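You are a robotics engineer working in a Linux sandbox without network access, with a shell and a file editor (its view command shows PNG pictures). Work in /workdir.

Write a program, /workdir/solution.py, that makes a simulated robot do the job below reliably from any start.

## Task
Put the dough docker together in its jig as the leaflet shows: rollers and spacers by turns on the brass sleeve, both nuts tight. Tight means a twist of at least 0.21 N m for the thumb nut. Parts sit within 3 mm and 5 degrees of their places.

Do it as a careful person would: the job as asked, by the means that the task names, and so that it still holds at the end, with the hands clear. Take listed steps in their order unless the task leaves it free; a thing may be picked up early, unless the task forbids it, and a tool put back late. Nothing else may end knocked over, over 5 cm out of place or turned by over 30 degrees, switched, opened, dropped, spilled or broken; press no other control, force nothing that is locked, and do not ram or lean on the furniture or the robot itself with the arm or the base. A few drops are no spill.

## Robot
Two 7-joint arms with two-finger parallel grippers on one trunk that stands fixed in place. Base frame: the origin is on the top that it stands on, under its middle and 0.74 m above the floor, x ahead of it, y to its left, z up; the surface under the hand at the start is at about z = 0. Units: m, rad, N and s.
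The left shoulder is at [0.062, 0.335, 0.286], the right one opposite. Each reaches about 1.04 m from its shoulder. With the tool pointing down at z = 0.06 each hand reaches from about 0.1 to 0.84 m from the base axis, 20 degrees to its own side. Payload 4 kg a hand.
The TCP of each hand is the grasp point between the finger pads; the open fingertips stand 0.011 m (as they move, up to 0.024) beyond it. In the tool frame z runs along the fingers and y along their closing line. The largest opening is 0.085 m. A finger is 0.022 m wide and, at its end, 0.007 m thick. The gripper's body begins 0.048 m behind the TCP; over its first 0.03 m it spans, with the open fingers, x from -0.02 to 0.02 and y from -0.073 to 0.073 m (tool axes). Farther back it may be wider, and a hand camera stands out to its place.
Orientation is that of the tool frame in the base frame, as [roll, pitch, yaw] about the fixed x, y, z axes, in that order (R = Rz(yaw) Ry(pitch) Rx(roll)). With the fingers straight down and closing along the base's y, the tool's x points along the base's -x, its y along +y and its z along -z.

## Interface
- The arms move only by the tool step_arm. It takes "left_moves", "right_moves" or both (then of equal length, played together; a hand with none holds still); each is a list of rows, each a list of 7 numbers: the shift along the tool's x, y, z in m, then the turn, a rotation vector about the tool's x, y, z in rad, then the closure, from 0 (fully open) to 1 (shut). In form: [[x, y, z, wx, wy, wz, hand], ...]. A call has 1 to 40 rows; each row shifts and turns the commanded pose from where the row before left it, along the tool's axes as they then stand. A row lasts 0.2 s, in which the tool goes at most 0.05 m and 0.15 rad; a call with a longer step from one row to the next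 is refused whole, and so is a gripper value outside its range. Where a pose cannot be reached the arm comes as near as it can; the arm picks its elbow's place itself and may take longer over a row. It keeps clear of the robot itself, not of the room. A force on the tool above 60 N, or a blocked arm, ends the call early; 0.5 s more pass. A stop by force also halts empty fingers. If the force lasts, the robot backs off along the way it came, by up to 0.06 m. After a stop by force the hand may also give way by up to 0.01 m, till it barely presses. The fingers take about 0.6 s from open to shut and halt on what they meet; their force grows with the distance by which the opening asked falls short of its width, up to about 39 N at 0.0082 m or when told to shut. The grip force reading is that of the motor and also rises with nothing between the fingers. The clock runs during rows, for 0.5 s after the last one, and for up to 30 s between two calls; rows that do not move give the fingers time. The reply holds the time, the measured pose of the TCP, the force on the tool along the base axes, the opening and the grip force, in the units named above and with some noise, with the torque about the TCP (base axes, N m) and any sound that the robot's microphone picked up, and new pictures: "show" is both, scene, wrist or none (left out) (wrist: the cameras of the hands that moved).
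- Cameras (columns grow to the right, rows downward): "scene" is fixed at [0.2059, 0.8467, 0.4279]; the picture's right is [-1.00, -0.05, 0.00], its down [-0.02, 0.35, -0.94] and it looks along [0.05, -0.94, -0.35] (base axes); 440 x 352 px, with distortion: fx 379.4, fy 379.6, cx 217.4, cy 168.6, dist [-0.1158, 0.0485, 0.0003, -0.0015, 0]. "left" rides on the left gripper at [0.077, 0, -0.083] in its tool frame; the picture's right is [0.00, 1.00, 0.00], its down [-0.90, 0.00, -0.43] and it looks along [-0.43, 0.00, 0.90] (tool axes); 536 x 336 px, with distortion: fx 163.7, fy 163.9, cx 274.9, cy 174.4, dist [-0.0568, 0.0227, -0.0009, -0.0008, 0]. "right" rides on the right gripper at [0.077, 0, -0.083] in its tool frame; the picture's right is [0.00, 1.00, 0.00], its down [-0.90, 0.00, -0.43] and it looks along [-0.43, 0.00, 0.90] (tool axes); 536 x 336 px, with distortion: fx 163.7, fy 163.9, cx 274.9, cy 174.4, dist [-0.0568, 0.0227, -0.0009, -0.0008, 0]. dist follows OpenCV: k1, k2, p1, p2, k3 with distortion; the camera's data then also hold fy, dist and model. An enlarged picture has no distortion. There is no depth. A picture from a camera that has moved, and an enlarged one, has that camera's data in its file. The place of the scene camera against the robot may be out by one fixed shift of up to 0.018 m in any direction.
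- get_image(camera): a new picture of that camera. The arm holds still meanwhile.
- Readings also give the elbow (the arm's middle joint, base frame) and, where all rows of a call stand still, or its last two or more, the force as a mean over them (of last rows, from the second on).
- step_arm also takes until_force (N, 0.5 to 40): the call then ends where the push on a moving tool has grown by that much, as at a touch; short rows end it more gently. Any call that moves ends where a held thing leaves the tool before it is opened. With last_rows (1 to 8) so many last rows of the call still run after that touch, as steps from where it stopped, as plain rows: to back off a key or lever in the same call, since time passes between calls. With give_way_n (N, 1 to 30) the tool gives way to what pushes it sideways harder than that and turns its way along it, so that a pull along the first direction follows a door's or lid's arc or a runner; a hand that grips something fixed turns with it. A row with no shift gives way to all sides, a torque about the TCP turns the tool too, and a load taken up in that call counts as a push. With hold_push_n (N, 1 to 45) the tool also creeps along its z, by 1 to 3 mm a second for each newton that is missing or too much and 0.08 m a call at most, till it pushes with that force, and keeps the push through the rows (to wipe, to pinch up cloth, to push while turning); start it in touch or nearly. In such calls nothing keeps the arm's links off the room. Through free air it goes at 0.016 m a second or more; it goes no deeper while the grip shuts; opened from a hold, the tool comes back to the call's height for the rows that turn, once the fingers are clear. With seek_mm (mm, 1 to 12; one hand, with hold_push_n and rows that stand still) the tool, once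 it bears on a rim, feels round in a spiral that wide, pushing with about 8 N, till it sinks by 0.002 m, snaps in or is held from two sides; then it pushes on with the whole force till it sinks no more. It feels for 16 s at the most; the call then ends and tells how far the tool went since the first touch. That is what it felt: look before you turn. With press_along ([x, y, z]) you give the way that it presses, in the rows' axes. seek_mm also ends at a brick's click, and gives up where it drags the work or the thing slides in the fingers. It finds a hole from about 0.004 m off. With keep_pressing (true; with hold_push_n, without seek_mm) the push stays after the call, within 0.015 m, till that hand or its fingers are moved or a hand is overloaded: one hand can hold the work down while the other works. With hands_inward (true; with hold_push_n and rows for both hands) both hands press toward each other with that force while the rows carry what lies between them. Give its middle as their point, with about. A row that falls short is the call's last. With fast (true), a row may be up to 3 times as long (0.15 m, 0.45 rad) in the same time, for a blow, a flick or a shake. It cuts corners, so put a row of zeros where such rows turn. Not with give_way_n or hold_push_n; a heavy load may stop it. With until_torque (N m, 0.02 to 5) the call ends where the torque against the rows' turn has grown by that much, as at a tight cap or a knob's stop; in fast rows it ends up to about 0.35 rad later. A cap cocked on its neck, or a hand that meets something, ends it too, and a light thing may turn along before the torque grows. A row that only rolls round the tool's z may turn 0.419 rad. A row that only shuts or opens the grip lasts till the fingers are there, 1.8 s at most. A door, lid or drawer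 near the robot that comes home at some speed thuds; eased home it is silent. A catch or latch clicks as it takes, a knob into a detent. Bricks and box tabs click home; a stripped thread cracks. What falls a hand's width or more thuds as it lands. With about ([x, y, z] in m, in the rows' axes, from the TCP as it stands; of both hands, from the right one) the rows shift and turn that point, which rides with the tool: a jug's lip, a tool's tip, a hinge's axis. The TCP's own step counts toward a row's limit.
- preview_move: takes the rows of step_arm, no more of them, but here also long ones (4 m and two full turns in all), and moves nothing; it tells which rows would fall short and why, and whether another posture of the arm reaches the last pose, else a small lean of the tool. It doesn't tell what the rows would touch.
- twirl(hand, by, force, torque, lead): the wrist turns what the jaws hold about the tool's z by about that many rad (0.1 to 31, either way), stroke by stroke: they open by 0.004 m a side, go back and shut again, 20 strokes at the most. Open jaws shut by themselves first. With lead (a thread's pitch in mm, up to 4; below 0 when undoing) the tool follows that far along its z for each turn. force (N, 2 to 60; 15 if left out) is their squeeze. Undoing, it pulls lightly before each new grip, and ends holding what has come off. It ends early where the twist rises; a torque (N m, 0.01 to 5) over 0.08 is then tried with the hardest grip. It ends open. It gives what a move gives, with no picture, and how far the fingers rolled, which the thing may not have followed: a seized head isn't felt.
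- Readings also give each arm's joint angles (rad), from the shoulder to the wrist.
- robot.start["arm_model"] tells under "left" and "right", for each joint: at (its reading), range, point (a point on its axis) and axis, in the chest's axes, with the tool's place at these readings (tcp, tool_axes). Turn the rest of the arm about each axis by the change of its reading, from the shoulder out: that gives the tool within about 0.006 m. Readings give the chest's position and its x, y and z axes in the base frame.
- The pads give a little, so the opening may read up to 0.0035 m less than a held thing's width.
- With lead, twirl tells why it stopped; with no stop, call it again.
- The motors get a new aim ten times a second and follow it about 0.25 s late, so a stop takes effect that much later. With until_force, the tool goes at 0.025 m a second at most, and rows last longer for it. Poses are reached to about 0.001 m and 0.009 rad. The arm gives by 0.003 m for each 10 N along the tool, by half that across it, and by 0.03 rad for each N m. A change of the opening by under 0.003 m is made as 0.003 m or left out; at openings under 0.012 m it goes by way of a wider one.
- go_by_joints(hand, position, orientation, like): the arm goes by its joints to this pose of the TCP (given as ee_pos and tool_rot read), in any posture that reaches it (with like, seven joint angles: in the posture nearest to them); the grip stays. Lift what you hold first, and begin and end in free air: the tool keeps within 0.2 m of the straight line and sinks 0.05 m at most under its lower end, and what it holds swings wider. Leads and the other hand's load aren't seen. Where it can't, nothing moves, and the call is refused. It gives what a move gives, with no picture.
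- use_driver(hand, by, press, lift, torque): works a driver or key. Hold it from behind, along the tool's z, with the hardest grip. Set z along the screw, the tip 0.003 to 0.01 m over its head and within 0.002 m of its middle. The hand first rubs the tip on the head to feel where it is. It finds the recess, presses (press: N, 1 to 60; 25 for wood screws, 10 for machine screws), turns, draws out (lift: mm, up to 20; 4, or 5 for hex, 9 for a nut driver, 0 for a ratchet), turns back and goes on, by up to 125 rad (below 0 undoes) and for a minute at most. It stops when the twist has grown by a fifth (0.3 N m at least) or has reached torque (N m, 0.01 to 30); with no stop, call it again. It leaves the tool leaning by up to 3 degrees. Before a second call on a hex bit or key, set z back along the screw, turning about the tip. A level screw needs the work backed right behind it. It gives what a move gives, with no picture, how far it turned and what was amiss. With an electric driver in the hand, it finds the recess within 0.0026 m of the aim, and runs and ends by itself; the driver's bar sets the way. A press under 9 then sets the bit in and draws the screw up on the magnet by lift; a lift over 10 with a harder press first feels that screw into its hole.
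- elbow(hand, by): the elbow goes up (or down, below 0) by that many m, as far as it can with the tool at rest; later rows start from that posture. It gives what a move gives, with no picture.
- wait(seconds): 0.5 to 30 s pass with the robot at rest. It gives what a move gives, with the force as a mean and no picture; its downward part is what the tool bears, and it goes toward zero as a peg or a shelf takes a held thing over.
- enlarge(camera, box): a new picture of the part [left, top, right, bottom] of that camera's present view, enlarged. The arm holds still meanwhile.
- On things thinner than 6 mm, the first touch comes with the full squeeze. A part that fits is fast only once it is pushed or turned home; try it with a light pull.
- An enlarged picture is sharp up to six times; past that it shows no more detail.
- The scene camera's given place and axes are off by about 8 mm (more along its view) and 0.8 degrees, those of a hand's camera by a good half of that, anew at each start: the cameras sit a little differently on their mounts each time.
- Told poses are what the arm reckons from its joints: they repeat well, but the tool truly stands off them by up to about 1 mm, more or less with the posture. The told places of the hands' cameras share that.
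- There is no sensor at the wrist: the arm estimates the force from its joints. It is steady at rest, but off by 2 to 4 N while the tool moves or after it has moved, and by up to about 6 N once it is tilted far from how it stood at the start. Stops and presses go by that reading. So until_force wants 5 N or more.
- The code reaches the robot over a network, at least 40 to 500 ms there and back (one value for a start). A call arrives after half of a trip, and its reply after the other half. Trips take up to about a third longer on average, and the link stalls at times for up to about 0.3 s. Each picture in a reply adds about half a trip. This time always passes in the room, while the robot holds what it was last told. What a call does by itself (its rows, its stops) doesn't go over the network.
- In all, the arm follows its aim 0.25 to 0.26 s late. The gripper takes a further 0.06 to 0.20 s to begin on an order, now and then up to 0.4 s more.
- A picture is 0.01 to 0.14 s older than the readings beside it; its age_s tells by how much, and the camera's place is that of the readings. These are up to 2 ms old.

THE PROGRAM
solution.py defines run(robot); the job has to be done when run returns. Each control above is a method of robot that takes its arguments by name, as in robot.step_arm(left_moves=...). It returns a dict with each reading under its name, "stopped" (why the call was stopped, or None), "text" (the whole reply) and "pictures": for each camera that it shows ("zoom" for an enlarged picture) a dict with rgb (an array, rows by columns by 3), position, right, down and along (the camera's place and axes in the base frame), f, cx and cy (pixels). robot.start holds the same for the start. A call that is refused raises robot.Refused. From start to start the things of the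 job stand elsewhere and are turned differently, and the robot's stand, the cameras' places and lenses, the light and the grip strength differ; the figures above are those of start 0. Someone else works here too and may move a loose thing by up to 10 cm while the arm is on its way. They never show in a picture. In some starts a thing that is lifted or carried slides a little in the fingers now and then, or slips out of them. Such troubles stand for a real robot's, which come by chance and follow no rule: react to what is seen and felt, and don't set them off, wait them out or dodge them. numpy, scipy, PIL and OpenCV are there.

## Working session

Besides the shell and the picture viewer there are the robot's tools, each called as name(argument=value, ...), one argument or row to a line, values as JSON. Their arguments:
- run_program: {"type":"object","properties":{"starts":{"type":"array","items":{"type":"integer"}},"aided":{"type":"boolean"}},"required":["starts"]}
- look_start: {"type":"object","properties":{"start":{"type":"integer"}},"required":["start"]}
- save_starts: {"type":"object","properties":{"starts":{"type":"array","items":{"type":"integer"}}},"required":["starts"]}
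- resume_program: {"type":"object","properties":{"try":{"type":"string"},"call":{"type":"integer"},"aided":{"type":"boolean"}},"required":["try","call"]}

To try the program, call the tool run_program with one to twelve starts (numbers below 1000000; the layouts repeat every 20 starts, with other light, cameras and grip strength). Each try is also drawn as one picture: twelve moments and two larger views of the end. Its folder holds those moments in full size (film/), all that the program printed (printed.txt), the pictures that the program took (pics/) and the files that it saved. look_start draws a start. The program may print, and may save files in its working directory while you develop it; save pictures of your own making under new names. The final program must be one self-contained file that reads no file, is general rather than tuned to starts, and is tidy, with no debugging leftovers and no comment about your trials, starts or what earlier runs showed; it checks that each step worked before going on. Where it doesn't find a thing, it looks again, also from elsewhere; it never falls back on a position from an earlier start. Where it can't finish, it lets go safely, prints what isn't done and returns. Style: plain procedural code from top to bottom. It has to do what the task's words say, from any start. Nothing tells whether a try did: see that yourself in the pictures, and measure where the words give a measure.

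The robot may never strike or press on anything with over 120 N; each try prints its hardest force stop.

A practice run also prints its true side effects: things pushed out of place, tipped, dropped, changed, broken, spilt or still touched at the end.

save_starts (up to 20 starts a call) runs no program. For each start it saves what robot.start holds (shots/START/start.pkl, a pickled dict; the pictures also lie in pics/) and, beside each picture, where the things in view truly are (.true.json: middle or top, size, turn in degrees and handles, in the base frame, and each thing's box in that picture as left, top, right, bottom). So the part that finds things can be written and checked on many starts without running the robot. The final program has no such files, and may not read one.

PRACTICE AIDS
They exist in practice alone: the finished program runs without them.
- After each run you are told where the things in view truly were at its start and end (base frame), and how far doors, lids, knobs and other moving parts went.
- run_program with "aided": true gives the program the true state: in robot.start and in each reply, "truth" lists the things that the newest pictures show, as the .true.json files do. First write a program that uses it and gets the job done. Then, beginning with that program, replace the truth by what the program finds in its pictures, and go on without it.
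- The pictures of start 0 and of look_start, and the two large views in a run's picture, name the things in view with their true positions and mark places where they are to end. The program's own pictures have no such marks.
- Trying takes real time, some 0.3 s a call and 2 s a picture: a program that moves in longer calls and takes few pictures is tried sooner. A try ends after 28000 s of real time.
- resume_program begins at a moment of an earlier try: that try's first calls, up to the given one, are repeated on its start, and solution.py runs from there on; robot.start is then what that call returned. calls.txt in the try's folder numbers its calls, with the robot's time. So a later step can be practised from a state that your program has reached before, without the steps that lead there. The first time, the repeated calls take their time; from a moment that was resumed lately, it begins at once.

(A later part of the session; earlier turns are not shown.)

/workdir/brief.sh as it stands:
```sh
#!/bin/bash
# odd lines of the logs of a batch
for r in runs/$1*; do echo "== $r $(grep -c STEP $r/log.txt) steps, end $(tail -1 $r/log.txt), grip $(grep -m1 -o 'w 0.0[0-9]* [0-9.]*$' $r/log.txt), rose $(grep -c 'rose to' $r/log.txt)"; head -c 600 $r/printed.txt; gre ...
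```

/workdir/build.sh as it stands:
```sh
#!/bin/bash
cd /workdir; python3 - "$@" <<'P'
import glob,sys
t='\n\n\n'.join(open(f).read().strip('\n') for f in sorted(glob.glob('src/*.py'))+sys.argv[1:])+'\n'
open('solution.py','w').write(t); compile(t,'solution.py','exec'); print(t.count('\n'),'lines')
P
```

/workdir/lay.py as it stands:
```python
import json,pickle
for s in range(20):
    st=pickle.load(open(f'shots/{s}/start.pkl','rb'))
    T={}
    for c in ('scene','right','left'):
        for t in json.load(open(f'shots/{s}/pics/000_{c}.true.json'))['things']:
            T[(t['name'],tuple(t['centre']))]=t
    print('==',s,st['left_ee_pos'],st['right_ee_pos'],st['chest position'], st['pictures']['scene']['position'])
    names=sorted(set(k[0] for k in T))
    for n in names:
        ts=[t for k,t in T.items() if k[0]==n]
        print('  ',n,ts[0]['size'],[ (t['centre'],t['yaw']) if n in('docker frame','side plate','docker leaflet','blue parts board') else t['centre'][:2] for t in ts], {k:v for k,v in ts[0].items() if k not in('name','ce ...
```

resume_program(
  try="034_start155",
  call=482,
)

```text
start 155: the program ran to its end; ended at 748 s after 28 calls; force stops 0; side effects: none; picture: runs/040_start155/film.png
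truly, at the start (base frame, m): brass sleeve middle [0.711, 0.092, 0.054], turned -8.0 degrees; wooden grip middle [0.758, 0.055, 0.054], turned 132.0 degrees; pin roller middle [0.179, -0.097, 0.005], turned 100.0 degrees; pin roller middle [0.325, -0.109, 0.005], turned -57.0 degrees; pin roller middle [0.165, 0.073, 0.005], turned 79.0 degrees; pin roller middle [0.329, 0.005, 0.005], turned -23.0 degrees; pin roller middle [0.275, 0.1, 0.005], turned 66.0 degrees; green spacer middle [0.399, -0.216, 0.005], turned -154.0 degrees; green spacer middle [0.572, -0.234, 0.005], turned -111.0 degrees; green spacer middle [0.458, -0.116, 0.005], turned -5.0 degrees; green spacer middle [0.566, -0.137, 0.005], turned -40.0 degrees; side plate middle [0.744, 0.006, 0.021], turned -8.0 degrees; thumb nut middle [0.657, -0.097, 0.015], turned 116.0 degrees; thumb nut middle [0.793, -0.213, 0.007], turned 9.0 degrees; docker leaflet middle [0.412, 0.265, 0.133], turned 1.0 degrees; docker frame middle [0.51, -0.04, 0.069], turned 0.0 degrees
truly, at the end (base frame, m): brass sleeve middle [0.455, -0.039, 0.063], turned -43.0 degrees; wooden grip middle [0.758, 0.055, 0.054], turned 132.0 degrees; pin roller middle [0.455, -0.039, 0.062], turned 152.0 degrees; pin roller middle [0.455, -0.04, 0.101], turned -30.0 degrees; pin roller middle [0.455, -0.04, 0.081], turned 45.0 degrees; pin roller middle [0.456, -0.039, 0.022], turned 4.0 degrees; pin roller middle [0.455, -0.04, 0.042], turned 44.0 degrees; green spacer middle [0.455, -0.039, 0.071], turned -128.0 degrees; green spacer middle [0.455, -0.039, 0.052], turned -64.0 degrees; green spacer middle [0.455, -0.039, 0.032], turned 9.0 degrees; green spacer middle [0.455, -0.039, 0.091], turned 172.0 degrees; side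 plate middle [0.744, 0.006, 0.021], turned -8.0 degrees; thumb nut middle [0.657, -0.098, 0.015], turned 116.0 degrees; thumb nut middle [0.793, -0.213, 0.007], turned 9.0 degrees; docker frame middle [0.51, -0.04, 0.069], turned 0.0 degrees; docker leaflet middle [0.412, 0.265, 0.133], turned 1.0 degrees
```

```bash
cd /workdir; cut -c1-150 runs/040_start155/log.txt; rm -rf src_040; cp -r src src_040; python3 lay.py 2>/dev/null | cut -c1-150 | head -24
```

```text
714 STEP 9 roller at 713.6
724 examine right roller True [503.5, -49.0, 22.0] moved [1.2, 0.2, 1.8] tilt 0 0.86 clutter 493
734   grasp True lean 6 cost 1.66 w 0.0547 31.5
737   in hand [0.6, -0.2, 0.0] [-0.0, 0.3, 0.0] stay/slid 0.79 0.8 w 0.0547
737   post [0.0, -0.4] [0.85]
742     down to 97.0 off [0.2, 0.0] skew [-0.4, -0.1, -0.9]
746   on post roller -1.6 0.72
748 END cpu 1
== 0 [0.5419, 0.0396, 0.3075] [0.3695, -0.2741, 0.3458] [0.0, 0.0, 0.2857] [0.2059 0.8467 0.4279]
   blue parts board [0.2, 0.24, 0.03] [([0.323, -0.35, 0.015], -96.0)] {'foot_top_z': [0.0, 0.03]}
   brass sleeve [0.014, 0.014, 0.092] [[0.407, -0.313]] {'foot_top_z': [0.008, 0.1]}
   docker leaflet [0.42, 0.193, 0.265] [([0.546, 0.205, 0.133], -98.0)] {'foot_top_z': [0.0, 0.265]}
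   green spacer [0.028, 0.027, 0.01] [[0.221, -0.053], [0.062, -0.094], [0.162, -0.067], [0.204, -0.188]] {'foot_top_z': [0.0, 0.01]}
   pin roller [0.056, 0.056, 0.01] [[0.129, 0.238], [0.172, 0.091], [0.27, 0.159], [0.318, 0.065], [0.363, 0.171]] {'foot_top_z': [0.0, 0.01]}
   side plate [0.142, 0.032, 0.005] [([0.323, -0.35, 0.021], -96.0)] {'foot_top_z': [0.018, 0.023]}
   thumb nut [0.03, 0.03, 0.014] [[0.084, -0.176], [0.235, -0.316]] {'foot_top_z': [0.0, 0.014]}
   wooden grip [0.028, 0.027, 0.092] [[0.487, -0.227]] {'foot_top_z': [0.0, 0.092]}
== 1 [0.5429, 0.0282, 0.2879] [0.447, -0.3091, 0.3069] [0.0, 0.0001, 0.2859] [0.0494 0.7864 0.3446]
   blue parts board [0.2, 0.24, 0.03] [([0.389, -0.355, 0.015], -86.0)] {'foot_top_z': [0.0, 0.03]}
   brass sleeve [0.014, 0.014, 0.092] [[0.466, -0.305]] {'foot_top_z': [0.008, 0.1]}
   docker frame [0.142, 0.032, 0.114] [([0.36, -0.11, 0.069], -90.0)] {'foot_top_z': [0.012, 0.126]}
   docker leaflet [0.42, 0.193, 0.265] [([0.67, 0.112, 0.133], -92.0)] {'foot_top_z': [0.0, 0.265]}
   green spacer [0.028, 0.027, 0.01] [[0.302, 0.07], [0.274, -0.067], [0.263, -0.207], [0.21, -0.196]] {'foot_top_z': [0.0, 0.01]}
   pin roller [0.056, 0.056, 0.01] [[0.252, 0.247], [0.218, 0.123], [0.391, 0.273], [0.377, 0.091], [0.489, 0.121]] {'foot_top_z': [0.0, 0.01]}
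   side plate [0.142, 0.032, 0.005] [([0.389, -0.355, 0.021], -86.0)] {'foot_top_z': [0.018, 0.023]}
   thumb nut [0.03, 0.03, 0.014] [[0.321, -0.426]] {'foot_top_z': [0.008, 0.022]}
   wooden grip [0.028, 0.027, 0.092] [[0.443, -0.085]] {'foot_top_z': [0.0, 0.092]}
== 2 [0.4371, 0.1428, 0.3325] [0.474, -0.2656, 0.2877] [-0.0001, 0.0, 0.2858] [0.0731 0.8628 0.4723]
   blue parts board [0.2, 0.24, 0.03] [([0.375, -0.296, 0.015], -88.0)] {'foot_top_z': [0.0, 0.03]}
   brass sleeve [0.014, 0.014, 0.092] [[0.453, -0.248]] {'foot_top_z': [0.008, 0.1]}
   docker leaflet [0.42, 0.193, 0.265] [([0.641, 0.226, 0.133], -90.0)] {'foot_top_z': [0.0, 0.265]}
   green spacer [0.028, 0.027, 0.01] [[0.243, 0.007], [0.225, -0.14], [0.2, -0.085], [0.274, -0.089]] {'foot_top_z': [0.0, 0.01]}
```

```bash
cd /workdir && ./build.sh dev/log.py
```

```text
1781 lines
```

run_program(
  starts=[215,204,200,214,213,210,217,203,207,216,206,202],
)

```text
start 215: the program ran to its end; ended at 1299 s after 601 calls; force stops 0; side effects: none; picture: runs/041_start215/film.png
truly, at the start (base frame, m): brass sleeve middle [0.711, 0.092, 0.054], turned -8.0 degrees; wooden grip middle [0.758, 0.055, 0.054], turned 132.0 degrees; pin roller middle [0.179, -0.097, 0.005], turned 100.0 degrees; pin roller middle [0.325, -0.109, 0.005], turned -57.0 degrees; pin roller middle [0.165, 0.073, 0.005], turned 79.0 degrees; pin roller middle [0.329, 0.004, 0.005], turned -23.0 degrees; pin roller middle [0.275, 0.1, 0.005], turned 66.0 degrees; green spacer middle [0.399, -0.216, 0.005], turned -154.0 degrees; green spacer middle [0.572, -0.234, 0.005], turned -111.0 degrees; green spacer middle [0.458, -0.116, 0.005], turned -5.0 degrees; green spacer middle [0.566, -0.138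, 0.005], turned -40.0 degrees; side plate middle [0.744, 0.006, 0.021], turned -8.0 degrees; thumb nut middle [0.657, -0.098, 0.015], turned 116.0 degrees; thumb nut middle [0.793, -0.213, 0.007], turned 9.0 degrees; docker leaflet middle [0.412, 0.265, 0.133], turned 1.0 degrees; docker frame middle [0.51, -0.04, 0.069], turned 0.0 degrees
truly, at the end (base frame, m): brass sleeve middle [0.454, -0.04, 0.063], turned -43.0 degrees; wooden grip middle [0.564, -0.04, 0.063], turned 120.0 degrees; pin roller middle [0.454, -0.04, 0.081], turned 106.0 degrees; pin roller middle [0.454, -0.04, 0.042], turned -43.0 degrees; pin roller middle [0.454, -0.041, 0.101], turned 61.0 degrees; pin roller middle [0.454, -0.041, 0.022], turned -28.0 degrees; pin roller middle [0.454, -0.04, 0.062], turned 91.0 degrees; green spacer middle [0.454, -0.04, 0.071], turned -135.0 degrees; green spacer middle [0.454, -0.04, 0.091], turned 136.0 degrees; green spacer middle [0.454, -0.04, 0.032], turned -9.0 degrees; green spacer middle [0.454, -0.04, 0.052], turned -16.0 degrees; side plate middle [0.509, -0.04, 0.111], turned 0.0 degrees; thumb nut middle [0.454, -0.04, 0.121], turned 103.0 degrees; thumb nut middle [0.564, -0.04, 0.121], turned -5.0 degrees; docker frame middle [0.509, -0.04, 0.069], turned 0.0 degrees; blue parts board middle [0.744, 0.006, 0.015], turned -8.0 degrees

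start 204: the program ran to its end; ended at 1355 s after 575 calls; force stops 0; side effects: none; picture: runs/041_start204/film.png
truly, at the start (base frame, m): brass sleeve middle [0.312, 0.333, 0.054], turned 48.0 degrees; wooden grip middle [0.388, 0.083, 0.046], turned 119.0 degrees; pin roller middle [0.26, -0.215, 0.005], turned 72.0 degrees; pin roller middle [0.357, -0.119, 0.005], turned 58.0 degrees; pin roller middle [0.101, -0.044, 0.005], turned 126.0 degrees; pin roller middle [0.07, 0.091, 0.005], turned 145.0 degrees; green spacer middle [0.301, 0.051, 0.005], turned 166.0 degrees; green spacer middle [0.272, 0.009, 0.005], turned -40.0 degrees; green spacer middle [0.336, 0.112, 0.005], turned 106.0 degrees; green spacer middle [0.393, -0.006, 0.005], turned -21.0 degrees; side plate middle [0.402, 0.312, 0.021], turned 48.0 degrees; thumb nut middle [0.508, 0.146, 0.007], turned 122.0 degrees; thumb nut middle [0.595, 0.213, 0.007], turned 95.0 degrees; blue parts board middle [0.402, 0.312, 0.015], turned 48.0 degrees; docker frame middle [0.247, 0.12, 0.069], turned 45.0 degrees; almond ring middle [0.457, 0.521, 0.011], turned 45.0 degrees
truly, at the end (base frame, m): brass sleeve middle [0.209, 0.081, 0.063], turned 25.0 degrees; wooden grip middle [0.388, 0.083, 0.046], turned 119.0 degrees; pin roller middle [0.209, 0.08, 0.082], turned 89.0 degrees; pin roller middle [0.209, 0.081, 0.062], turned 105.0 degrees; pin roller middle [-0.062, -0.076, 0.005], turned 33.0 degrees; pin roller middle [0.209, 0.08, 0.042], turned 94.0 degrees; pin roller middle [0.21, 0.081, 0.022], turned 132.0 degrees; green spacer middle [0.209, 0.081, 0.032], turned 170.0 degrees; green spacer middle [0.208, 0.081, 0.072], turned -17.0 degrees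; green spacer middle [0.209, 0.081, 0.052], turned 136.0 degrees; green spacer middle [0.209, 0.082, 0.092], turned -34.0 degrees; side plate middle [0.402, 0.312, 0.021], turned 48.0 degrees; thumb nut middle [0.508, 0.146, 0.007], turned 122.0 degrees; thumb nut middle [0.595, 0.213, 0.007], turned 95.0 degrees; ring cake leaflet middle [0.386, 0.703, 0.133], turned 45.0 degrees; almond ring middle [0.457, 0.521, 0.011], turned 45.0 degrees
Stopped: no loose roller that can be taken is to be seen. Not done: roller, grip, plate, nut, nut.

start 200: the program ran to its end; ended at 1246 s after 542 calls; force stops 0; side effects: none; picture: runs/041_start200/film.png
truly, at the start (base frame, m): brass sleeve middle [0.407, -0.313, 0.054], turned -96.0 degrees; wooden grip middle [0.487, -0.227, 0.046], turned 138.0 degrees; pin roller middle [0.172, 0.091, 0.005], turned -35.0 degrees; pin roller middle [0.27, 0.159, 0.005], turned -155.0 degrees; pin roller middle [0.318, 0.065, 0.005], turned 177.0 degrees; pin roller middle [0.363, 0.171, 0.005], turned 142.0 degrees; green spacer middle [0.221, -0.053, 0.005], turned 51.0 degrees; green spacer middle [0.062, -0.094, 0.005], turned 161.0 degrees; green spacer middle [0.162, -0.067, 0.005], turned 113.0 degrees; green spacer middle [0.204, -0.188, 0.005], turned -131.0 degrees; side plate middle [0.323, -0.35, 0.021], turned -96.0 degrees; thumb nut middle [0.084, -0.176, 0.007], turned -98.0 degrees; thumb nut middle [0.235, -0.316, 0.015], turned -161.0 degrees; docker leaflet middle [0.546, 0.205, 0.133], turned -98.0 degrees; almond ring middle [0.445, -0.542, 0.011], turned -90.0 degrees; ring cake leaflet middle [0.623, -0.62, 0.133], turned -90.0 degrees
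truly, at the end (base frame, m): brass sleeve middle [0.311, -0.055, 0.063], turned -88.0 degrees; wooden grip middle [0.309, -0.166, 0.063], turned 154.0 degrees; pin roller middle [0.31, -0.055, 0.101], turned -90.0 degrees; pin roller middle [0.311, -0.056, 0.042], turned -15.0 degrees; pin roller middle [0.31, -0.055, 0.062], turned 119.0 degrees; pin roller middle [0.311, -0.056, 0.022], turned 179.0 degrees; pin roller middle [0.31, -0.055, 0.081], turned 75.0 degrees; green spacer middle [0.31, -0.055, 0.032], turned 54.0 degrees; green spacer middle [0.31, -0.055, 0.091], turned -169.0 degrees; green spacer middle [0.311, -0.056, 0.071], turned 120.0 degrees; green spacer middle [0.31, -0.056, 0.052], turned -108.0 degrees; side plate middle [0.31, -0.111, 0.111], turned -91.0 degrees; thumb nut middle [0.309, -0.165, 0.121], turned -68.0 degrees; thumb nut middle [0.311, -0.055, 0.121], turned -154.0 degrees; docker frame middle [0.31, -0.11, 0.069], turned -91.0 degrees; chocolate star topper middle [0.215, -0.725, 0.039], turned -90.0 degrees

start 214: the program ran to its end; ended at 1210 s after 557 calls; force stops 0; side effects: none; picture: runs/041_start214/film.png
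truly, at the start (base frame, m): brass sleeve middle [0.499, 0.29, 0.054], turned -92.0 degrees; wooden grip middle [0.244, 0.453, 0.046], turned 179.0 degrees; pin roller middle [0.066, 0.735, 0.005], turned -27.0 degrees; pin roller middle [0.09, 0.6, 0.005], turned 46.0 degrees; pin roller middle [0.248, 0.733, 0.005], turned 1.0 degrees; pin roller middle [0.32, 0.644, 0.005], turned -44.0 degrees; pin roller middle [0.454, 0.676, 0.005], turned 23.0 degrees; green spacer middle [0.164, 0.601, 0.005], turned -35.0 degrees; green spacer middle [0.27, 0.506, 0.005], turned -171.0 degrees; green spacer middle [0.198, 0.395, 0.005], turned -139.0 degrees; green spacer middle [0.184, 0.463, 0.005], turned -66.0 degrees; side plate middle [0.417, 0.248, 0.021], turned -92.0 degrees; thumb nut middle [0.297, 0.352, 0.011], turned 76.0 degrees; thumb nut middle [0.311, 0.175, 0.015], turned 33.0 degrees; docker frame middle [0.36, 0.49, 0.069], turned -90.0 degrees; blue parts board middle [0.417, 0.248, 0.015], turned -92.0 degrees
truly, at the end (base frame, m): brass sleeve middle [0.36, 0.545, 0.063], turned -53.0 degrees; wooden grip middle [0.36, 0.435, 0.063], turned 165.0 degrees; pin roller middle [0.36, 0.545, 0.101], turned -91.0 degrees; pin roller middle [0.36, 0.545, 0.081], turned -76.0 degrees; pin roller middle [0.36, 0.545, 0.062], turned -30.0 degrees; pin roller middle [0.36, 0.545, 0.022], turned -60.0 degrees; pin roller middle [0.36, 0.545, 0.042], turned 14.0 degrees; green spacer middle [0.36, 0.545, 0.091], turned -82.0 degrees; green spacer middle [0.36, 0.545, 0.032], turned 170.0 degrees; green spacer middle [0.36, 0.545, 0.071], turned -102.0 degrees; green spacer middle [0.36, 0.545, 0.052], turned -44.0 degrees; side plate middle [0.36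, 0.49, 0.111], turned -91.0 degrees; thumb nut middle [0.361, 0.545, 0.121], turned -24.0 degrees; thumb nut middle [0.36, 0.435, 0.121], turned 94.0 degrees; docker frame middle [0.36, 0.49, 0.069], turned -91.0 degrees; blue parts board middle [0.417, 0.248, 0.015], turned -92.0 degrees

start 213: the program ran to its end; ended at 1404 s after 574 calls; force stops 0; side effects: none; picture: runs/041_start213/film.png
truly, at the start (base frame, m): brass sleeve middle [0.45, -0.3, 0.054], turned -90.0 degrees; wooden grip middle [0.25, -0.497, 0.027], turned 179.0 degrees; pin roller middle [0.196, 0.173, 0.005], turned 106.0 degrees; pin roller middle [0.119, -0.026, 0.005], turned -95.0 degrees; pin roller middle [0.405, 0.264, 0.005], turned 140.0 degrees; pin roller middle [0.328, 0.076, 0.005], turned -77.0 degrees; pin roller middle [0.458, 0.069, 0.005], turned -47.0 degrees; green spacer middle [0.189, 0.022, 0.005], turned 67.0 degrees; green spacer middle [0.216, -0.064, 0.005], turned 160.0 degrees; green spacer middle [0.275, -0.041, 0.005], turned -56.0 degrees; green spacer middle [0.143, -0.222, 0.005], turned -144.0 degrees; side plate middle [0.37, -0.345, 0.021], turned -90.0 degrees; thumb nut middle [0.25, -0.185, 0.007], turned -131.0 degrees; thumb nut middle [0.311, -0.4, 0.015], turned 87.0 degrees; docker leaflet middle [0.648, 0.036, 0.133], turned -88.0 degrees; blue parts board middle [0.37, -0.345, 0.015], turned -90.0 degrees
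truly, at the end (base frame, m): brass sleeve middle [0.36, -0.055, 0.063], turned -88.0 degrees; wooden grip middle [0.36, -0.165, 0.063], turned 24.0 degrees; pin roller middle [0.36, -0.056, 0.081], turned 73.0 degrees; pin roller middle [0.36, -0.055, 0.062], turned -91.0 degrees; pin roller middle [0.36, -0.056, 0.101], turned 118.0 degrees; pin roller middle [0.36, -0.056, 0.022], turned -93.0 degrees; pin roller middle [0.36, -0.055, 0.042], turned -46.0 degrees; green spacer middle [0.36, -0.055, 0.052], turned -175.0 degrees; green spacer middle [0.36, -0.055, 0.032], turned -31.0 degrees; side plate middle [0.36, -0.11, 0.111], turned -91.0 degrees; thumb nut middle [0.36, -0.056, 0.121], turned -72.0 degrees; thumb nut middle [0.36, -0.166, 0.121], turned 173.0 degrees; docker frame middle [0.36, -0.111, 0.069], turned -90.0 degrees; blue parts board middle [0.37, -0.345, 0.015], turned -90.0 degrees; docker leaflet middle [0.648, 0.036, 0.133], turned -88.0 degrees

start 210: the program ran to its end; ended at 1671 s after 663 calls; force stops 0; side effects: none; picture: runs/041_start210/film.png
truly, at the start (base frame, m): brass sleeve middle [0.4, -0.25, 0.054], turned -90.0 degrees; wooden grip middle [0.601, -0.169, 0.046], turned -69.0 degrees; pin roller middle [0.183, 0.219, 0.005], turned 78.0 degrees; pin roller middle [0.22, 0.125, 0.005], turned 15.0 degrees; pin roller middle [0.306, 0.295, 0.005], turned -103.0 degrees; pin roller middle [0.419, 0.115, 0.005], turned -5.0 degrees; pin roller middle [0.328, 0.179, 0.005], turned 113.0 degrees; green spacer middle [0.198, -0.005, 0.005], turned 62.0 degrees; green spacer middle [0.126, 0.028, 0.005], turned 158.0 degrees; green spacer middle [0.089, -0.146, 0.005], turned 147.0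 degrees; green spacer middle [0.216, -0.12, 0.005], turned -31.0 degrees; side plate middle [0.32, -0.295, 0.021], turned -90.0 degrees; thumb nut middle [0.231, -0.189, 0.012], turned -60.0 degrees; thumb nut middle [0.164, -0.238, 0.007], turned 46.0 degrees; ring cake leaflet middle [0.623, -0.57, 0.133], turned -90.0 degrees; almond ring middle [0.445, -0.492, 0.011], turned -90.0 degrees
truly, at the end (base frame, m): brass sleeve middle [0.311, -0.005, 0.063], turned -75.0 degrees; wooden grip middle [0.31, -0.115, 0.063], turned -61.0 degrees; pin roller middle [0.31, -0.005, 0.081], turned 46.0 degrees; pin roller middle [0.311, -0.005, 0.022], turned -50.0 degrees; pin roller middle [0.31, -0.005, 0.101], turned -58.0 degrees; pin roller middle [0.311, -0.005, 0.042], turned -43.0 degrees; pin roller middle [0.31, -0.005, 0.062], turned 60.0 degrees; green spacer middle [0.31, -0.005, 0.052], turned 63.0 degrees; green spacer middle [0.31, -0.005, 0.032], turned -12.0 degrees; side plate middle [0.31, -0.06, 0.111], turned -91.0 degrees; thumb nut middle [0.31, -0.005, 0.121], turned -73.0 degrees; thumb nut middle [0.31, -0.115, 0.121], turned -78.0 degrees; docker frame middle [0.31, -0.061, 0.069], turned -90.0 degrees; blue parts board middle [0.32, -0.295, 0.015], turned -90.0 degrees; chocolate figure seven middle [0.185, -0.771, 0.037], turned -90.0 degrees; chocolate star topper middle [0.215, -0.675, 0.039], turned -90.0 degrees

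start 217: the program ran to its end; ended at 2060 s after 1418 calls; force stops 0; side effects: none; picture: runs/041_start217/film.png
truly, at the start (base frame, m): brass sleeve middle [0.342, -0.202, 0.054], turned -87.0 degrees; wooden grip middle [0.177, -0.094, 0.046], turned -99.0 degrees; pin roller middle [0.228, 0.245, 0.005], turned -56.0 degrees; pin roller middle [0.066, 0.187, 0.005], turned -31.0 degrees; pin roller middle [0.205, 0.364, 0.005], turned -130.0 degrees; pin roller middle [0.225, 0.13, 0.005], turned 72.0 degrees; pin roller middle [0.384, 0.157, 0.005], turned -42.0 degrees; green spacer middle [0.138, 0.067, 0.005], turned -83.0 degrees; green spacer middle [0.188, 0.0, 0.005], turned 88.0 degrees; green spacer middle [0.088, 0.059, 0.005], turned 42.0 degrees; green spacer middle [0.107, -0.071, 0.005], turned 169.0 degrees; side plate middle [0.265, -0.252, 0.021], turned -87.0 degrees; thumb nut middle [0.137, -0.227, 0.012], turned 84.0 degrees; thumb nut middle [0.172, -0.302, 0.015], turned 9.0 degrees; docker leaflet middle [0.544, 0.21, 0.133], turned -89.0 degrees; docker frame middle [0.26, -0.01, 0.069], turned -90.0 degrees
truly, at the end (base frame, m): brass sleeve middle [0.261, 0.045, 0.063], turned -67.0 degrees; wooden grip middle [0.259, -0.065, 0.063], turned -106.0 degrees; pin roller middle [0.26, 0.046, 0.062], turned -59.0 degrees; pin roller middle [0.261, 0.046, 0.081], turned -44.0 degrees; pin roller middle [0.261, 0.046, 0.101], turned -149.0 degrees; pin roller middle [0.26, 0.045, 0.022], turned -3.0 degrees; pin roller middle [0.261, 0.046, 0.042], turned -46.0 degrees; green spacer middle [0.261, 0.046, 0.032], turned 114.0 degrees; side plate middle [0.26, -0.01, 0.111], turned -91.0 degrees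; thumb nut middle [0.259, -0.065, 0.121], turned 117.0 degrees; thumb nut middle [0.261, 0.045, 0.121], turned 7.0 degrees; docker frame middle [0.26, -0.01, 0.069], turned -91.0 degrees; blue parts board middle [0.265, -0.251, 0.015], turned -87.0 degrees; chocolate figure seven middle [0.135, -0.72, 0.037], turned -90.0 degrees; chocolate star topper middle [0.165, -0.625, 0.039], turned -90.0 degrees; chocolate figure two middle [0.135, -0.78, 0.037], turned -90.0 degrees

start 203: the program ran to its end; ended at 1144 s after 524 calls; force stops 0; side effects: none; picture: runs/041_start203/film.png
truly, at the start (base frame, m): brass sleeve middle [0.422, -0.259, 0.054], turned -91.0 degrees; wooden grip middle [0.27, -0.325, 0.054], turned -137.0 degrees; pin roller middle [0.103, 0.097, 0.005], turned -93.0 degrees; pin roller middle [0.348, 0.258, 0.005], turned -27.0 degrees; pin roller middle [0.433, -0.003, 0.005], turned 178.0 degrees; pin roller middle [0.392, 0.142, 0.005], turned -176.0 degrees; green spacer middle [0.258, 0.077, 0.005], turned -149.0 degrees; green spacer middle [0.199, 0.078, 0.005], turned 138.0 degrees; green spacer middle [0.175, 0.001, 0.005], turned -5.0 degrees; side plate middle [0.341, -0.302, 0.021], turned -91.0 degrees; thumb nut middle [0.256, -0.218, 0.015], turned 37.0 degrees; thumb nut middle [0.128, -0.261, 0.007], turned 87.0 degrees; docker leaflet middle [0.6, 0.258, 0.133], turned -87.0 degrees; blue parts board middle [0.341, -0.302, 0.015], turned -91.0 degrees; docker frame middle [0.31, -0.06, 0.069], turned -90.0 degrees; almond ring middle [0.445, -0.492, 0.011], turned -90.0 degrees
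truly, at the end (base frame, m): brass sleeve middle [0.309, -0.005, 0.063], turned -92.0 degrees; wooden grip middle [0.311, -0.114, 0.063], turned -69.0 degrees; pin roller middle [0.309, -0.005, 0.101], turned 31.0 degrees; pin roller middle [0.309, -0.004, 0.062], turned -119.0 degrees; pin roller middle [0.308, -0.005, 0.081], turned -74.0 degrees; pin roller middle [0.309, -0.004, 0.022], turned 152.0 degrees; pin roller middle [0.309, -0.005, 0.042], turned 172.0 degrees; green spacer middle [0.309, -0.004, 0.052], turned -155.0 degrees; green spacer middle [0.309, -0.005, 0.091], turned 145.0 degrees; green spacer middle [0.309, -0.005, 0.032], turned 5.0 degrees; side plate middle [0.31, -0.06, 0.111], turned -89.0 degrees; thumb nut middle [0.31, -0.005, 0.121], turned 104.0 degrees; thumb nut middle [0.31, -0.115, 0.121], turned 59.0 degrees; docker frame middle [0.31, -0.06, 0.069], turned -90.0 degrees; chocolate figure seven middle [0.185, -0.771, 0.037], turned -90.0 degrees; blue parts board middle [0.341, -0.302, 0.015], turned -91.0 degrees

start 207: the program ran to its end; ended at 1418 s after 574 calls; force stops 0; side effects: none; picture: runs/041_start207/film.png
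truly, at the start (base frame, m): brass sleeve middle [0.451, -0.296, 0.054], turned -88.0 degrees; wooden grip middle [0.557, -0.12, 0.046], turned -119.0 degrees; pin roller middle [0.282, 0.149, 0.005], turned 34.0 degrees; pin roller middle [0.25, -0.004, 0.005], turned -42.0 degrees; pin roller middle [0.378, 0.22, 0.005], turned -36.0 degrees; pin roller middle [0.466, 0.016, 0.005], turned -104.0 degrees; pin roller middle [0.406, 0.127, 0.005], turned -100.0 degrees; green spacer middle [0.263, -0.14, 0.005], turned 70.0 degrees; green spacer middle [0.206, -0.092, 0.005], turned 164.0 degrees; side plate middle [0.372, -0.344, 0.021], turned -88.0 degrees; thumb nut middle [0.321, -0.319, 0.015], turned -22.0 degrees; thumb nut middle [0.299, -0.42, 0.015], turned 125.0 degrees; almond ring middle [0.495, -0.542, 0.011], turned -90.0 degrees; blue parts board middle [0.372, -0.344, 0.015], turned -88.0 degrees; ring cake leaflet middle [0.673, -0.62, 0.133], turned -90.0 degrees; almond ring middle [0.302, -0.575, 0.011], turned -90.0 degrees
truly, at the end (base frame, m): brass sleeve middle [0.361, -0.054, 0.063], turned -72.0 degrees; wooden grip middle [0.359, -0.164, 0.063], turned -135.0 degrees; pin roller middle [0.36, -0.054, 0.081], turned -75.0 degrees; pin roller middle [0.361, -0.055, 0.022], turned 1.0 degrees; pin roller middle [0.361, -0.054, 0.101], turned 30.0 degrees; pin roller middle [0.36, -0.054, 0.042], turned -101.0 degrees; pin roller middle [0.36, -0.054, 0.062], turned -121.0 degrees; green spacer middle [0.36, -0.054, 0.071], turned -49.0 degrees; green spacer middle [0.36, -0.054, 0.032], turned 103.0 degrees; green spacer middle [0.36, -0.054, 0.052], turned -169.0 degrees; green spacer middle [0.36, -0.054, 0.091], turned 41.0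 degrees; side plate middle [0.36, -0.11, 0.111], turned -91.0 degrees; thumb nut middle [0.361, -0.055, 0.121], turned -9.0 degrees; thumb nut middle [0.299, -0.42, 0.015], turned 125.0 degrees; docker frame middle [0.36, -0.11, 0.069], turned -91.0 degrees; docker leaflet middle [0.663, 0.145, 0.133], turned -91.0 degrees
Stopped: the nut did not go home. Not done: nut, nut.

start 216: the program ran to its end; ended at 1189 s after 533 calls; force stops 0; side effects: none; picture: runs/041_start216/film.png
truly, at the start (base frame, m): brass sleeve middle [0.468, -0.282, 0.054], turned -83.0 degrees; wooden grip middle [0.581, -0.256, 0.046], turned 44.0 degrees; pin roller middle [0.217, 0.178, 0.005], turned -53.0 degrees; pin roller middle [0.281, 0.084, 0.005], turned 103.0 degrees; pin roller middle [0.331, 0.239, 0.005], turned 28.0 degrees; pin roller middle [0.468, -0.026, 0.005], turned -102.0 degrees; pin roller middle [0.432, 0.208, 0.005], turned 3.0 degrees; green spacer middle [0.274, -0.087, 0.005], turned 100.0 degrees; green spacer middle [0.218, -0.09, 0.005], turned -162.0 degrees; green spacer middle [0.23, -0.165, 0.005], turned -146.0 degrees; green spacer middle [0.166, -0.143, 0.005], turned -125.0 degrees; side plate middle [0.394, -0.337, 0.021], turned -83.0 degrees; thumb nut middle [0.275, -0.306, 0.015], turned -169.0 degrees; thumb nut middle [0.143, -0.227, 0.007], turned -110.0 degrees; blue parts board middle [0.394, -0.337, 0.015], turned -83.0 degrees; docker frame middle [0.36, -0.11, 0.069], turned -90.0 degrees
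truly, at the end (base frame, m): brass sleeve middle [0.361, -0.055, 0.063], turned -79.0 degrees; wooden grip middle [0.359, -0.165, 0.063], turned 67.0 degrees; pin roller middle [0.361, -0.054, 0.062], turned -89.0 degrees; pin roller middle [0.36, -0.054, 0.042], turned 105.0 degrees; pin roller middle [0.36, -0.055, 0.101], turned 0.0 degrees; pin roller middle [0.361, -0.054, 0.022], turned -90.0 degrees; pin roller middle [0.36, -0.055, 0.081], turned -16.0 degrees; green spacer middle [0.36, -0.054, 0.032], turned 103.0 degrees; green spacer middle [0.36, -0.055, 0.071], turned 164.0 degrees; green spacer middle [0.36, -0.054, 0.052], turned -115.0 degrees; green spacer middle [0.36, -0.055, 0.091], turned -143.0 degrees; side plate middle [0.36, -0.11, 0.111], turned -91.0 degrees; thumb nut middle [0.361, -0.055, 0.121], turned -168.0 degrees; thumb nut middle [0.359, -0.165, 0.121], turned -102.0 degrees; docker frame middle [0.36, -0.11, 0.069], turned -91.0 degrees; blue parts board middle [0.394, -0.337, 0.015], turned -83.0 degrees

start 206: the program ran to its end; ended at 1465 s after 609 calls; force stops 0; side effects: none; picture: runs/041_start206/film.png
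truly, at the start (base frame, m): brass sleeve middle [0.461, -0.277, 0.054], turned -82.0 degrees; wooden grip middle [0.225, -0.206, 0.013], turned 11.0 degrees; pin roller middle [0.154, 0.156, 0.005], turned 177.0 degrees; pin roller middle [0.211, 0.053, 0.005], turned -40.0 degrees; pin roller middle [0.317, 0.227, 0.005], turned -167.0 degrees; pin roller middle [0.318, 0.072, 0.005], turned -179.0 degrees; pin roller middle [0.422, 0.14, 0.005], turned 160.0 degrees; green spacer middle [0.246, -0.063, 0.005], turned -135.0 degrees; green spacer middle [0.149, -0.044, 0.005], turned 108.0 degrees; green spacer middle [0.216, -0.129, 0.005], turned 24.0 degrees; green spacer middle [0.169, -0.209, 0.005], turned -65.0 degrees; side plate middle [0.388, -0.332, 0.021], turned -82.0 degrees; thumb nut middle [0.171, -0.269, 0.007], turned -76.0 degrees; thumb nut middle [0.215, -0.351, 0.007], turned 4.0 degrees; blue parts board middle [0.388, -0.332, 0.015], turned -82.0 degrees; docker leaflet middle [0.613, 0.072, 0.133], turned -86.0 degrees
truly, at the end (base frame, m): brass sleeve middle [0.361, -0.055, 0.063], turned -63.0 degrees; wooden grip middle [0.36, -0.165, 0.063], turned -19.0 degrees; pin roller middle [0.36, -0.055, 0.081], turned 134.0 degrees; pin roller middle [0.36, -0.054, 0.042], turned -13.0 degrees; pin roller middle [0.36, -0.054, 0.101], turned 179.0 degrees; pin roller middle [0.36, -0.054, 0.022], turned 150.0 degrees; pin roller middle [0.36, -0.054, 0.062], turned 119.0 degrees; green spacer middle [0.361, -0.054, 0.032], turned -132.0 degrees; green spacer middle [0.36, -0.054, 0.052], turned 38.0 degrees; green spacer middle [0.36, -0.055, 0.071], turned -49.0 degrees; side plate middle [0.361, -0.11, 0.111], turned -91.0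 degrees; thumb nut middle [0.361, -0.055, 0.121], turned -64.0 degrees; thumb nut middle [0.359, -0.165, 0.121], turned -10.0 degrees; docker frame middle [0.36, -0.11, 0.069], turned -91.0 degrees; chocolate star topper middle [0.265, -0.725, 0.039], turned -90.0 degrees; chocolate figure seven middle [0.235, -0.821, 0.037], turned -90.0 degrees

start 202: the program ran to its end; ended at 1433 s after 548 calls; force stops 0; side effects: none; picture: runs/041_start202/film.png
truly, at the start (base frame, m): brass sleeve middle [0.453, -0.248, 0.054], turned -88.0 degrees; wooden grip middle [0.206, -0.198, 0.046], turned 123.0 degrees; pin roller middle [0.251, 0.271, 0.005], turned 111.0 degrees; pin roller middle [0.223, 0.081, 0.005], turned 26.0 degrees; pin roller middle [0.292, 0.178, 0.005], turned -111.0 degrees; pin roller middle [0.379, 0.107, 0.005], turned 85.0 degrees; pin roller middle [0.47, 0.169, 0.005], turned -18.0 degrees; green spacer middle [0.243, 0.007, 0.005], turned 89.0 degrees; green spacer middle [0.225, -0.14, 0.005], turned -18.0 degrees; green spacer middle [0.2, -0.085, 0.005], turned 131.0 degrees; green spacer middle [0.274, -0.089, 0.005], turned -126.0 degrees; side plate middle [0.375, -0.296, 0.021], turned -88.0 degrees; thumb nut middle [0.313, -0.202, 0.015], turned 138.0 degrees; blue parts board middle [0.375, -0.296, 0.015], turned -88.0 degrees; docker leaflet middle [0.641, 0.226, 0.133], turned -90.0 degrees; docker frame middle [0.36, -0.06, 0.069], turned -90.0 degrees
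truly, at the end (base frame, m): brass sleeve middle [0.361, -0.005, 0.063], turned -70.0 degrees; wooden grip middle [0.36, -0.116, 0.063], turned 104.0 degrees; pin roller middle [0.361, -0.005, 0.101], turned 88.0 degrees; pin roller middle [0.361, -0.006, 0.042], turned 45.0 degrees; pin roller middle [0.361, -0.006, 0.062], turned 179.0 degrees; pin roller middle [0.36, -0.006, 0.022], turned 60.0 degrees; pin roller middle [0.36, -0.006, 0.081], turned -16.0 degrees; green spacer middle [0.36, -0.005, 0.052], turned 114.0 degrees; green spacer middle [0.361, -0.005, 0.071], turned 14.0 degrees; green spacer middle [0.361, -0.006, 0.091], turned 160.0 degrees; green spacer middle [0.361, -0.005, 0.032], turned -112.0 degrees; side plate middle [0.361, -0.061, 0.111], turned -91.0 degrees; thumb nut middle [0.361, -0.006, 0.121], turned 159.0 degrees; thumb nut middle [0.359, -0.116, 0.121], turned -65.0 degrees; docker frame middle [0.36, -0.061, 0.069], turned -91.0 degrees; blue parts board middle [0.375, -0.296, 0.015], turned -88.0 degrees
```

```bash
cd /workdir; ./brief.sh 041 120 12
```

```text
== runs/041_start200 14 steps, end 1246 END cpu 44, grip w 0.0136 24.2, rose 5
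550 plan roller [130.5, 237.0, 6.7] right refused 1
558 plan roller [130.5, 237.0, 6.7] right refused 2
568 plan roller [130.4, 237.8, 5.0] right refused 2
668 JIGGLED from [310.1, -110.9, 135.1] to [310.4, -111.3, 129.9] None
== runs/041_start202 14 steps, end 1432 END cpu 58, grip w 0.0133 23.7, rose 4
1086 plan nut [150.4, -244.6, 11.2] left refused 1
1096 plan nut [150.4, -244.6, 11.2] left refused 2
1108 plan nut [149.9, -245.9, 9.0] left refused 2
1124 ! step_arm stopped in row 11 (left hand): the held thing left the tool ['heard: thud'] [254.1, -178.4, 196.4] 
1124 SLIPPED nut [254.1, -178.4, 196.4] 0.0
== runs/041_start203 14 steps, end 1144 END cpu 49, grip w 0.0133 43.8, rose 6
601 JIGGLED from [311.0, -60.6, 134.2] to [310.8, -60.5, 129.9] None
== runs/041_start204 10 steps, end 1355 END cpu 485, grip w 0.0133 43.9, rose 0
Stopped: no loose roller that can be taken is to be seen. Not done: roller, grip, plate, nut, nut.
607 plan roller [-61.7, -75.6, 5.0] None refused 0
607 TAKE FAILED roller
632 plan roller [-61.8, -75.6, 5.0] None refused 0
632 TAKE FAILED roller
892 plan roller [-61.2, -74.2, 7.5] None refused 0
892 TAKE FAILED roller
1135 plan roller [-60.8, -74.9, 6.8] None refused 0
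1135 TAKE FAILED roller
== runs/041_start206 14 steps, end 1465 END cpu 64, grip w 0.0133 25.6, rose 6
634 ! step_arm stopped in row 5 (right hand): the held thing left the tool [] [317.9, 226.9, 175.4] 
634 SLIPPED roller [317.9, 226.9, 175.4] 0.0
826 JIGGLED from [360.6, -108.5, 133.8] to [360.5, -109.2, 133.8] None
830 ! move short [360.6, -108.8, 175.8] [360.5, -109.2, 178.8] [0.83, 0.56, -0.12, 1.56, -0.04, 0.89, 0.67]
844 PRESSED
857 PRESSED
871 PRESSED
899 ! step_arm stopped in row 7 (left hand): the held thing left the tool ['heard: thud'] [173.8, -261.9, 196.4] 
899 SLIPPED nut [173.8, -261.9, 196.4] 0.0
== runs/041_start207 13 steps, end 1418 END cpu 67, grip w 0.014 21.8, rose 3
Stopped: the nut did not go home. Not done: nut, nut.
674 grasp False lean 0 cost 0.43 w 0.0848 0.0
674 plan roller [378.0, 220.8, 5.0] left refused 1
679 examine left roller False [393.3, 210.2, 5.0] tilt 0 0.03
679 TAKE FAILED roller
821 ! step_arm stopped in row 4 (left hand): the held thing left the tool [] [372.8, -340.6, 146.3] 
821 SLIPPED plate [372.8, -340.6, 146.3] 0.0
1203 screwed False
1306 screwed False
1406 screwed False
== runs/041_start210 14 steps, end 1671 END cpu 106, grip w 0.0132 43.6, rose 6
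482 ! step_arm stopped in row 12 (left hand): the held thing left the tool ['heard: thud'] [271.5, -3.8, 193.0] 
482 SLIPPED spacer [271.5, -3.8, 193.0] 0.0
495 on post spacer None 0.14
738 examine left grip False [296.7, -179.7, 30.7] tilt 89 0.56
738 TAKE FAILED grip
1030 SET DOWN
1030 TAKE FAILED nut
1356 ! step_arm stopped in row 12 (left hand): the held thing left the tool ['heard: thud'] [290.1, -140.4, 194.3] 
1356 SLIPPED nut [290.1, -140.4, 194.3] 0.0
1376 on post nut None 0.28
== runs/041_start213 14 steps, end 1403 END cpu 77, grip w 0.0139 43.7, rose 6
== runs/041_start214 14 steps, end 1210 END cpu 57, grip w 0.014 28.9, rose 6
677 SET DOWN
677 TAKE FAILED nut
== runs/041_start215 14 steps, end 1299 END cpu 75, grip w 0.0141 38.1, rose 6
400 ! step_arm stopped in row 12 (right hand): the held thing left the tool ['heard: thud'] [496.9, -89.3, 192.2] 
400 SLIPPED spacer [496.9, -89.3, 192.2] 0.0
418 on post spacer None 0.15
466 SET DOWN
466 TAKE FAILED spacer
696 ! step_arm stopped in row 7 (right hand): the held thing left the tool ['heard: thud'] [717.8, 6.1, 190.1] 
696 SLIPPED plate [717.8, 6.1, 190.1] 0.0
== runs/041_start216 14 steps, end 1189 END cpu 45, grip w 0.0137 28.4, rose 4
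614 JIGGLED from [359.5, -109.6, 132.4] to [359.4, -109.5, 129.9] None
848 ! twirl it turns too hard, or the strokes slip, at about 0.30 N m [] [359.2, -55.2, 142.7] 1.396
909 plan nut [142.4, -227.7, 10.5] left refused 1
913 plan nut [142.4, -227.7, 10.5] left refused 2
915 plan nut [142.4, -227.7, 10.5] left refused 3
925 plan nut [142.4, -227.7, 10.5] left refused 4
929 plan nut [142.4, -227.7, 10.5] left refused 5
935 plan nut [142.9, -227.8, 9.0] left refused 5
== runs/041_start217 14 steps, end 2060 END cpu 116, grip w 0.0133 35.1, rose 6
667 JIGGLED from [259.7, -9.2, 133.1] to [259.8, -9.6, 130.0] None
679 plan nut [136.3, -226.5, 15.9] None refused 1
712 TAKE FAILED nut
1022 ! move short [127.4, -227.4, 108.7] [127.9, -227.6, 330.0] [1.44, 0.8, 0.17, 1.34, -0.33, 1.07, 1.92]
1023 ! move short [127.4, -227.4, 108.3] [127.4, -227.4, 108.7] [1.44, 0.8, 0.17, 1.34, -0.34, 1.07, 1.92]
1024 ! move short [127.4, -227.4, 108.4] [127.4, -227.4, 330.0] [1.44, 0.8, 0.17, 1.34, -0.34, 1.07, 1.92]
1024 ! move short [127.4, -227.4, 108.4] [127.4, -227.4, 108.4] [1.44, 0.8, 0.17, 1.34, -0.34, 1.07, 1.92]
1025 ! move short [127.4, -227.4, 108.4] [127.4, -227.4, 330.0] [1.44, 0.8, 0.17, 1.34, -0.34, 1.07, 1.92]
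1026 ! move short [127.4, -227.4, 108.4] [127.4, -227.4, 108.4] [1.44, 0.8, 0.17, 1.34, -0.34, 1.07, 1.92]
1027 ! move short [127.4, -227.4, 108.4] [127.4, -227.4, 330.0] [1.44, 0.8, 0.17, 1.34, -0.34, 1.07, 1.92]
1028 ! move short [127.4, -227.4, 108.4] [127.4, -227.4, 330.0] [1.44, 0.8, 0.17, 1.34, -0.34, 1.07, 1.92]
1029 ! move short [127.4, -227.4, 108.4] [127.4, -227.4, 108.4] [1.44, 0.8, 0.17, 1.34, -0.34, 1.07, 1.92]
```

```bash
cd /workdir && awk '/STEP 12/{f=1} f' runs/041_start207/log.txt | cut -c1-150 | head -60; echo; awk '/STEP 12/{f=1} /STEP 13/{f=0} f' runs/041_start216/log.txt | cut -c1-150; for r in runs/041*; do awk '/STEP 11/{f=1} /STEP 12/{f=0} f&&/grasp|down to|on post|SEEK|PRESSED|JIGG|in hand|  post/{ $1=""; sub(/skew.*/,""); sub(/stay.*/,""); sub(/cost.*/,""); sub(/from.*/,""); printf "%s |",$0} END{print ""}' $r/log.txt | sed "s|^|$(basename $r) |" | cut -c10-330; done
```

```text
897 STEP 12 nut at 896.6
910 examine right nut True [321.5, -318.8, 17.0] moved [0.1, -0.8, 2.8] tilt 0 0.8 clutter 781
923   grasp True lean 10 cost 0.87 w 0.0296 20.6
928   in hand [0.1, -0.0, -0.0] [-0.0, -0.1, 0.0] stay/slid 0.65 0.66 w 0.0293
928   post [-0.0, -0.2] [0.6]
934     down to 119.7 off [0.5, -0.0] skew [-0.4, 0.6, -1.6]
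940   on post nut 7.8 0.7
998    ! twirl None [] [359.8, -54.8, 149.1] 12.008
1060    ! twirl None [] [359.4, -55.1, 144.7] 12.008
1122    ! twirl None [] [359.3, -55.3, 144.1] 12.008
1141    ! twirl the twist at the wrist rose to the torque asked for [] [360.3, -55.7, 143.6] 2.129
1159    ! twirl None [] [359.5, -54.2, 143.5] 1.606
1183    ! twirl None [] [360.1, -55.1, 143.5] 1.606
1200    ! twirl None [] [359.8, -54.7, 142.7] 1.606
1203   screwed False
1212   on post nut -1.2 0.68
1236    ! twirl the twist at the wrist rose to the torque asked for [] [359.9, -55.1, 143.3] 0.838
1246    ! twirl None [] [360.2, -54.8, 142.8] 1.606
1262    ! twirl None [] [359.1, -54.7, 142.7] 1.606
1303    ! twirl None [] [359.6, -54.2, 143.5] 1.606
1306   screwed False
1315   on post nut 0.5 0.69
1338    ! twirl the twist at the wrist rose to the torque asked for [] [359.1, -54.1, 143.5] 0.663
1348    ! twirl None [] [358.9, -54.7, 142.5] 1.606
1365    ! twirl None [] [360.0, -54.3, 143.1] 1.606
1403    ! twirl None [] [359.9, -54.1, 142.3] 1.606
1406   screwed False
1415   on post nut -0.4 0.72
1418 END cpu 67

619 STEP 12 nut at 618.8
633 examine right nut True [275.4, -306.0, 17.0] moved [-0.3, 0.5, 0.6] tilt 0 0.78 clutter 459
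643   grasp True lean 10 cost 1.06 w 0.0293 27.9
647   in hand [0.2, -0.2, 0.0] [0.0, -0.2, -0.0] stay/slid 0.56 0.56 w 0.0293
647   post [0.3, 0.2] [0.76]
651     down to 120.4 off [0.3, 0.1] skew [0.1, -0.3, -1.1]
655   on post nut 8.0 0.69
710    ! twirl None [] [359.9, -54.8, 149.0] 12.008
770    ! twirl None [] [360.3, -54.5, 144.7] 12.008
831    ! twirl None [] [360.0, -54.9, 144.6] 12.008
848    ! twirl it turns too hard, or the strokes slip, at about 0.30 N m [] [359.2, -55.2, 142.7] 1.396
871    ! twirl the twist at the wrist rose to the torque asked for [] [360.7, -54.5, 142.5] 0.838
884    ! twirl the twist at the wrist rose to the torque asked for [] [360.5, -54.3, 142.4] 0.017
886   screwed True
893   on post nut 0.6 0.66
200  grasp True lean 0  | in hand [-0.4, -0.3, -0.0] [-0.0, -0.3, 0.1]  | post [-0.2, -0.4] [0.27, 0.89] | down to 113.5 off [-0.2, -0.2]  | JIGGLED  | on post plate -1.1 0.53 |
202  grasp True lean 0  | in hand [0.1, -0.2, 0.0] [-0.0, -0.2, -0.0]  | post [0.6, -0.4] [0.26, 0.82] | down to 109.3 off [0.3, 0.2]  | on post plate 0.2 0.51 |
203  grasp True lean 0  | in hand [-0.3, -0.1, -0.0] [-0.0, -0.2, 0.1]  | post [-0.0, -0.1] [0.26, 0.88] | down to 113.4 off [0.9, 0.0]  | JIGGLED  | on post plate -0.4 0.55 |
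204 
206  grasp True lean 10  | in hand [-0.3, 0.2, 0.0] [0.0, -0.1, -0.1]  | post [0.5, -0.1] [0.33, 0.82] | down to 111.3 off [0.6, -0.3]  | JIGGLED  | on post plate 4.4 0.54 | PRESSED | on post plate 3.7 0.54 | PRESSED | on post plate 4.3 0.55 | PRESSED | on post plate 3.9 0.54 |
207  grasp True lean 10  | grasp True lean 0  | in hand [0.5, 0.0, 0.0] [0.0, -0.3, 0.0]  | post [-0.2, 0.5] [0.8, 0.25] | down to 109.1 off [0.2, -0.2]  | on post plate -1.0 0.65 |
210  grasp True lean 0  | in hand [-0.3, -0.3, 0.0] [-0.0, -0.4, -0.1]  | post [-0.6, -0.1] [0.88, 0.24] | down to 109.2 off [-0.1, 0.5]  | on post plate -1.3 0.71 |
213  grasp True lean 0  | in hand [0.1, -0.4, 0.0] [0.0, -0.2, 0.0]  | post [0.0, -0.4] [0.16, 0.73] | down to 109.2 off [0.1, -0.2]  | on post plate 0.6 0.48 |
214  grasp True lean 0  | in hand [0.2, -0.4, 0.0] [0.0, -0.2, 0.1]  | post [-0.2, -0.0] [0.8, 0.26] | down to 109.0 off [0.2, -0.2]  | on post plate -1.3 0.63 |
215  grasp True lean 20  | grasp True lean 20  | in hand [1.0, -0.1, 0.0] [-0.0, -0.1, 0.1]  | post [0.1, -0.0] [0.24, 0.89] | down to 109.7 off [0.5, 0.2]  | on post plate 0.5 0.49 |
216  grasp True lean 0  | in hand [0.2, -0.1, -0.0] [-0.0, -0.4, 0.2]  | post [-0.4, -0.1] [0.85, 0.17] | down to 111.4 off [-0.3, 0.6]  | JIGGLED  | on post plate -1.3 0.69 |
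217  grasp True lean 0  | in hand [0.1, 0.3, 0.0] [0.0, -0.3, 0.1]  | post [-1.4, -0.1] [0.3, 0.8] | down to 111.9 off [0.2, -0.1]  | JIGGLED  | on post plate -0.0 0.56 |
```

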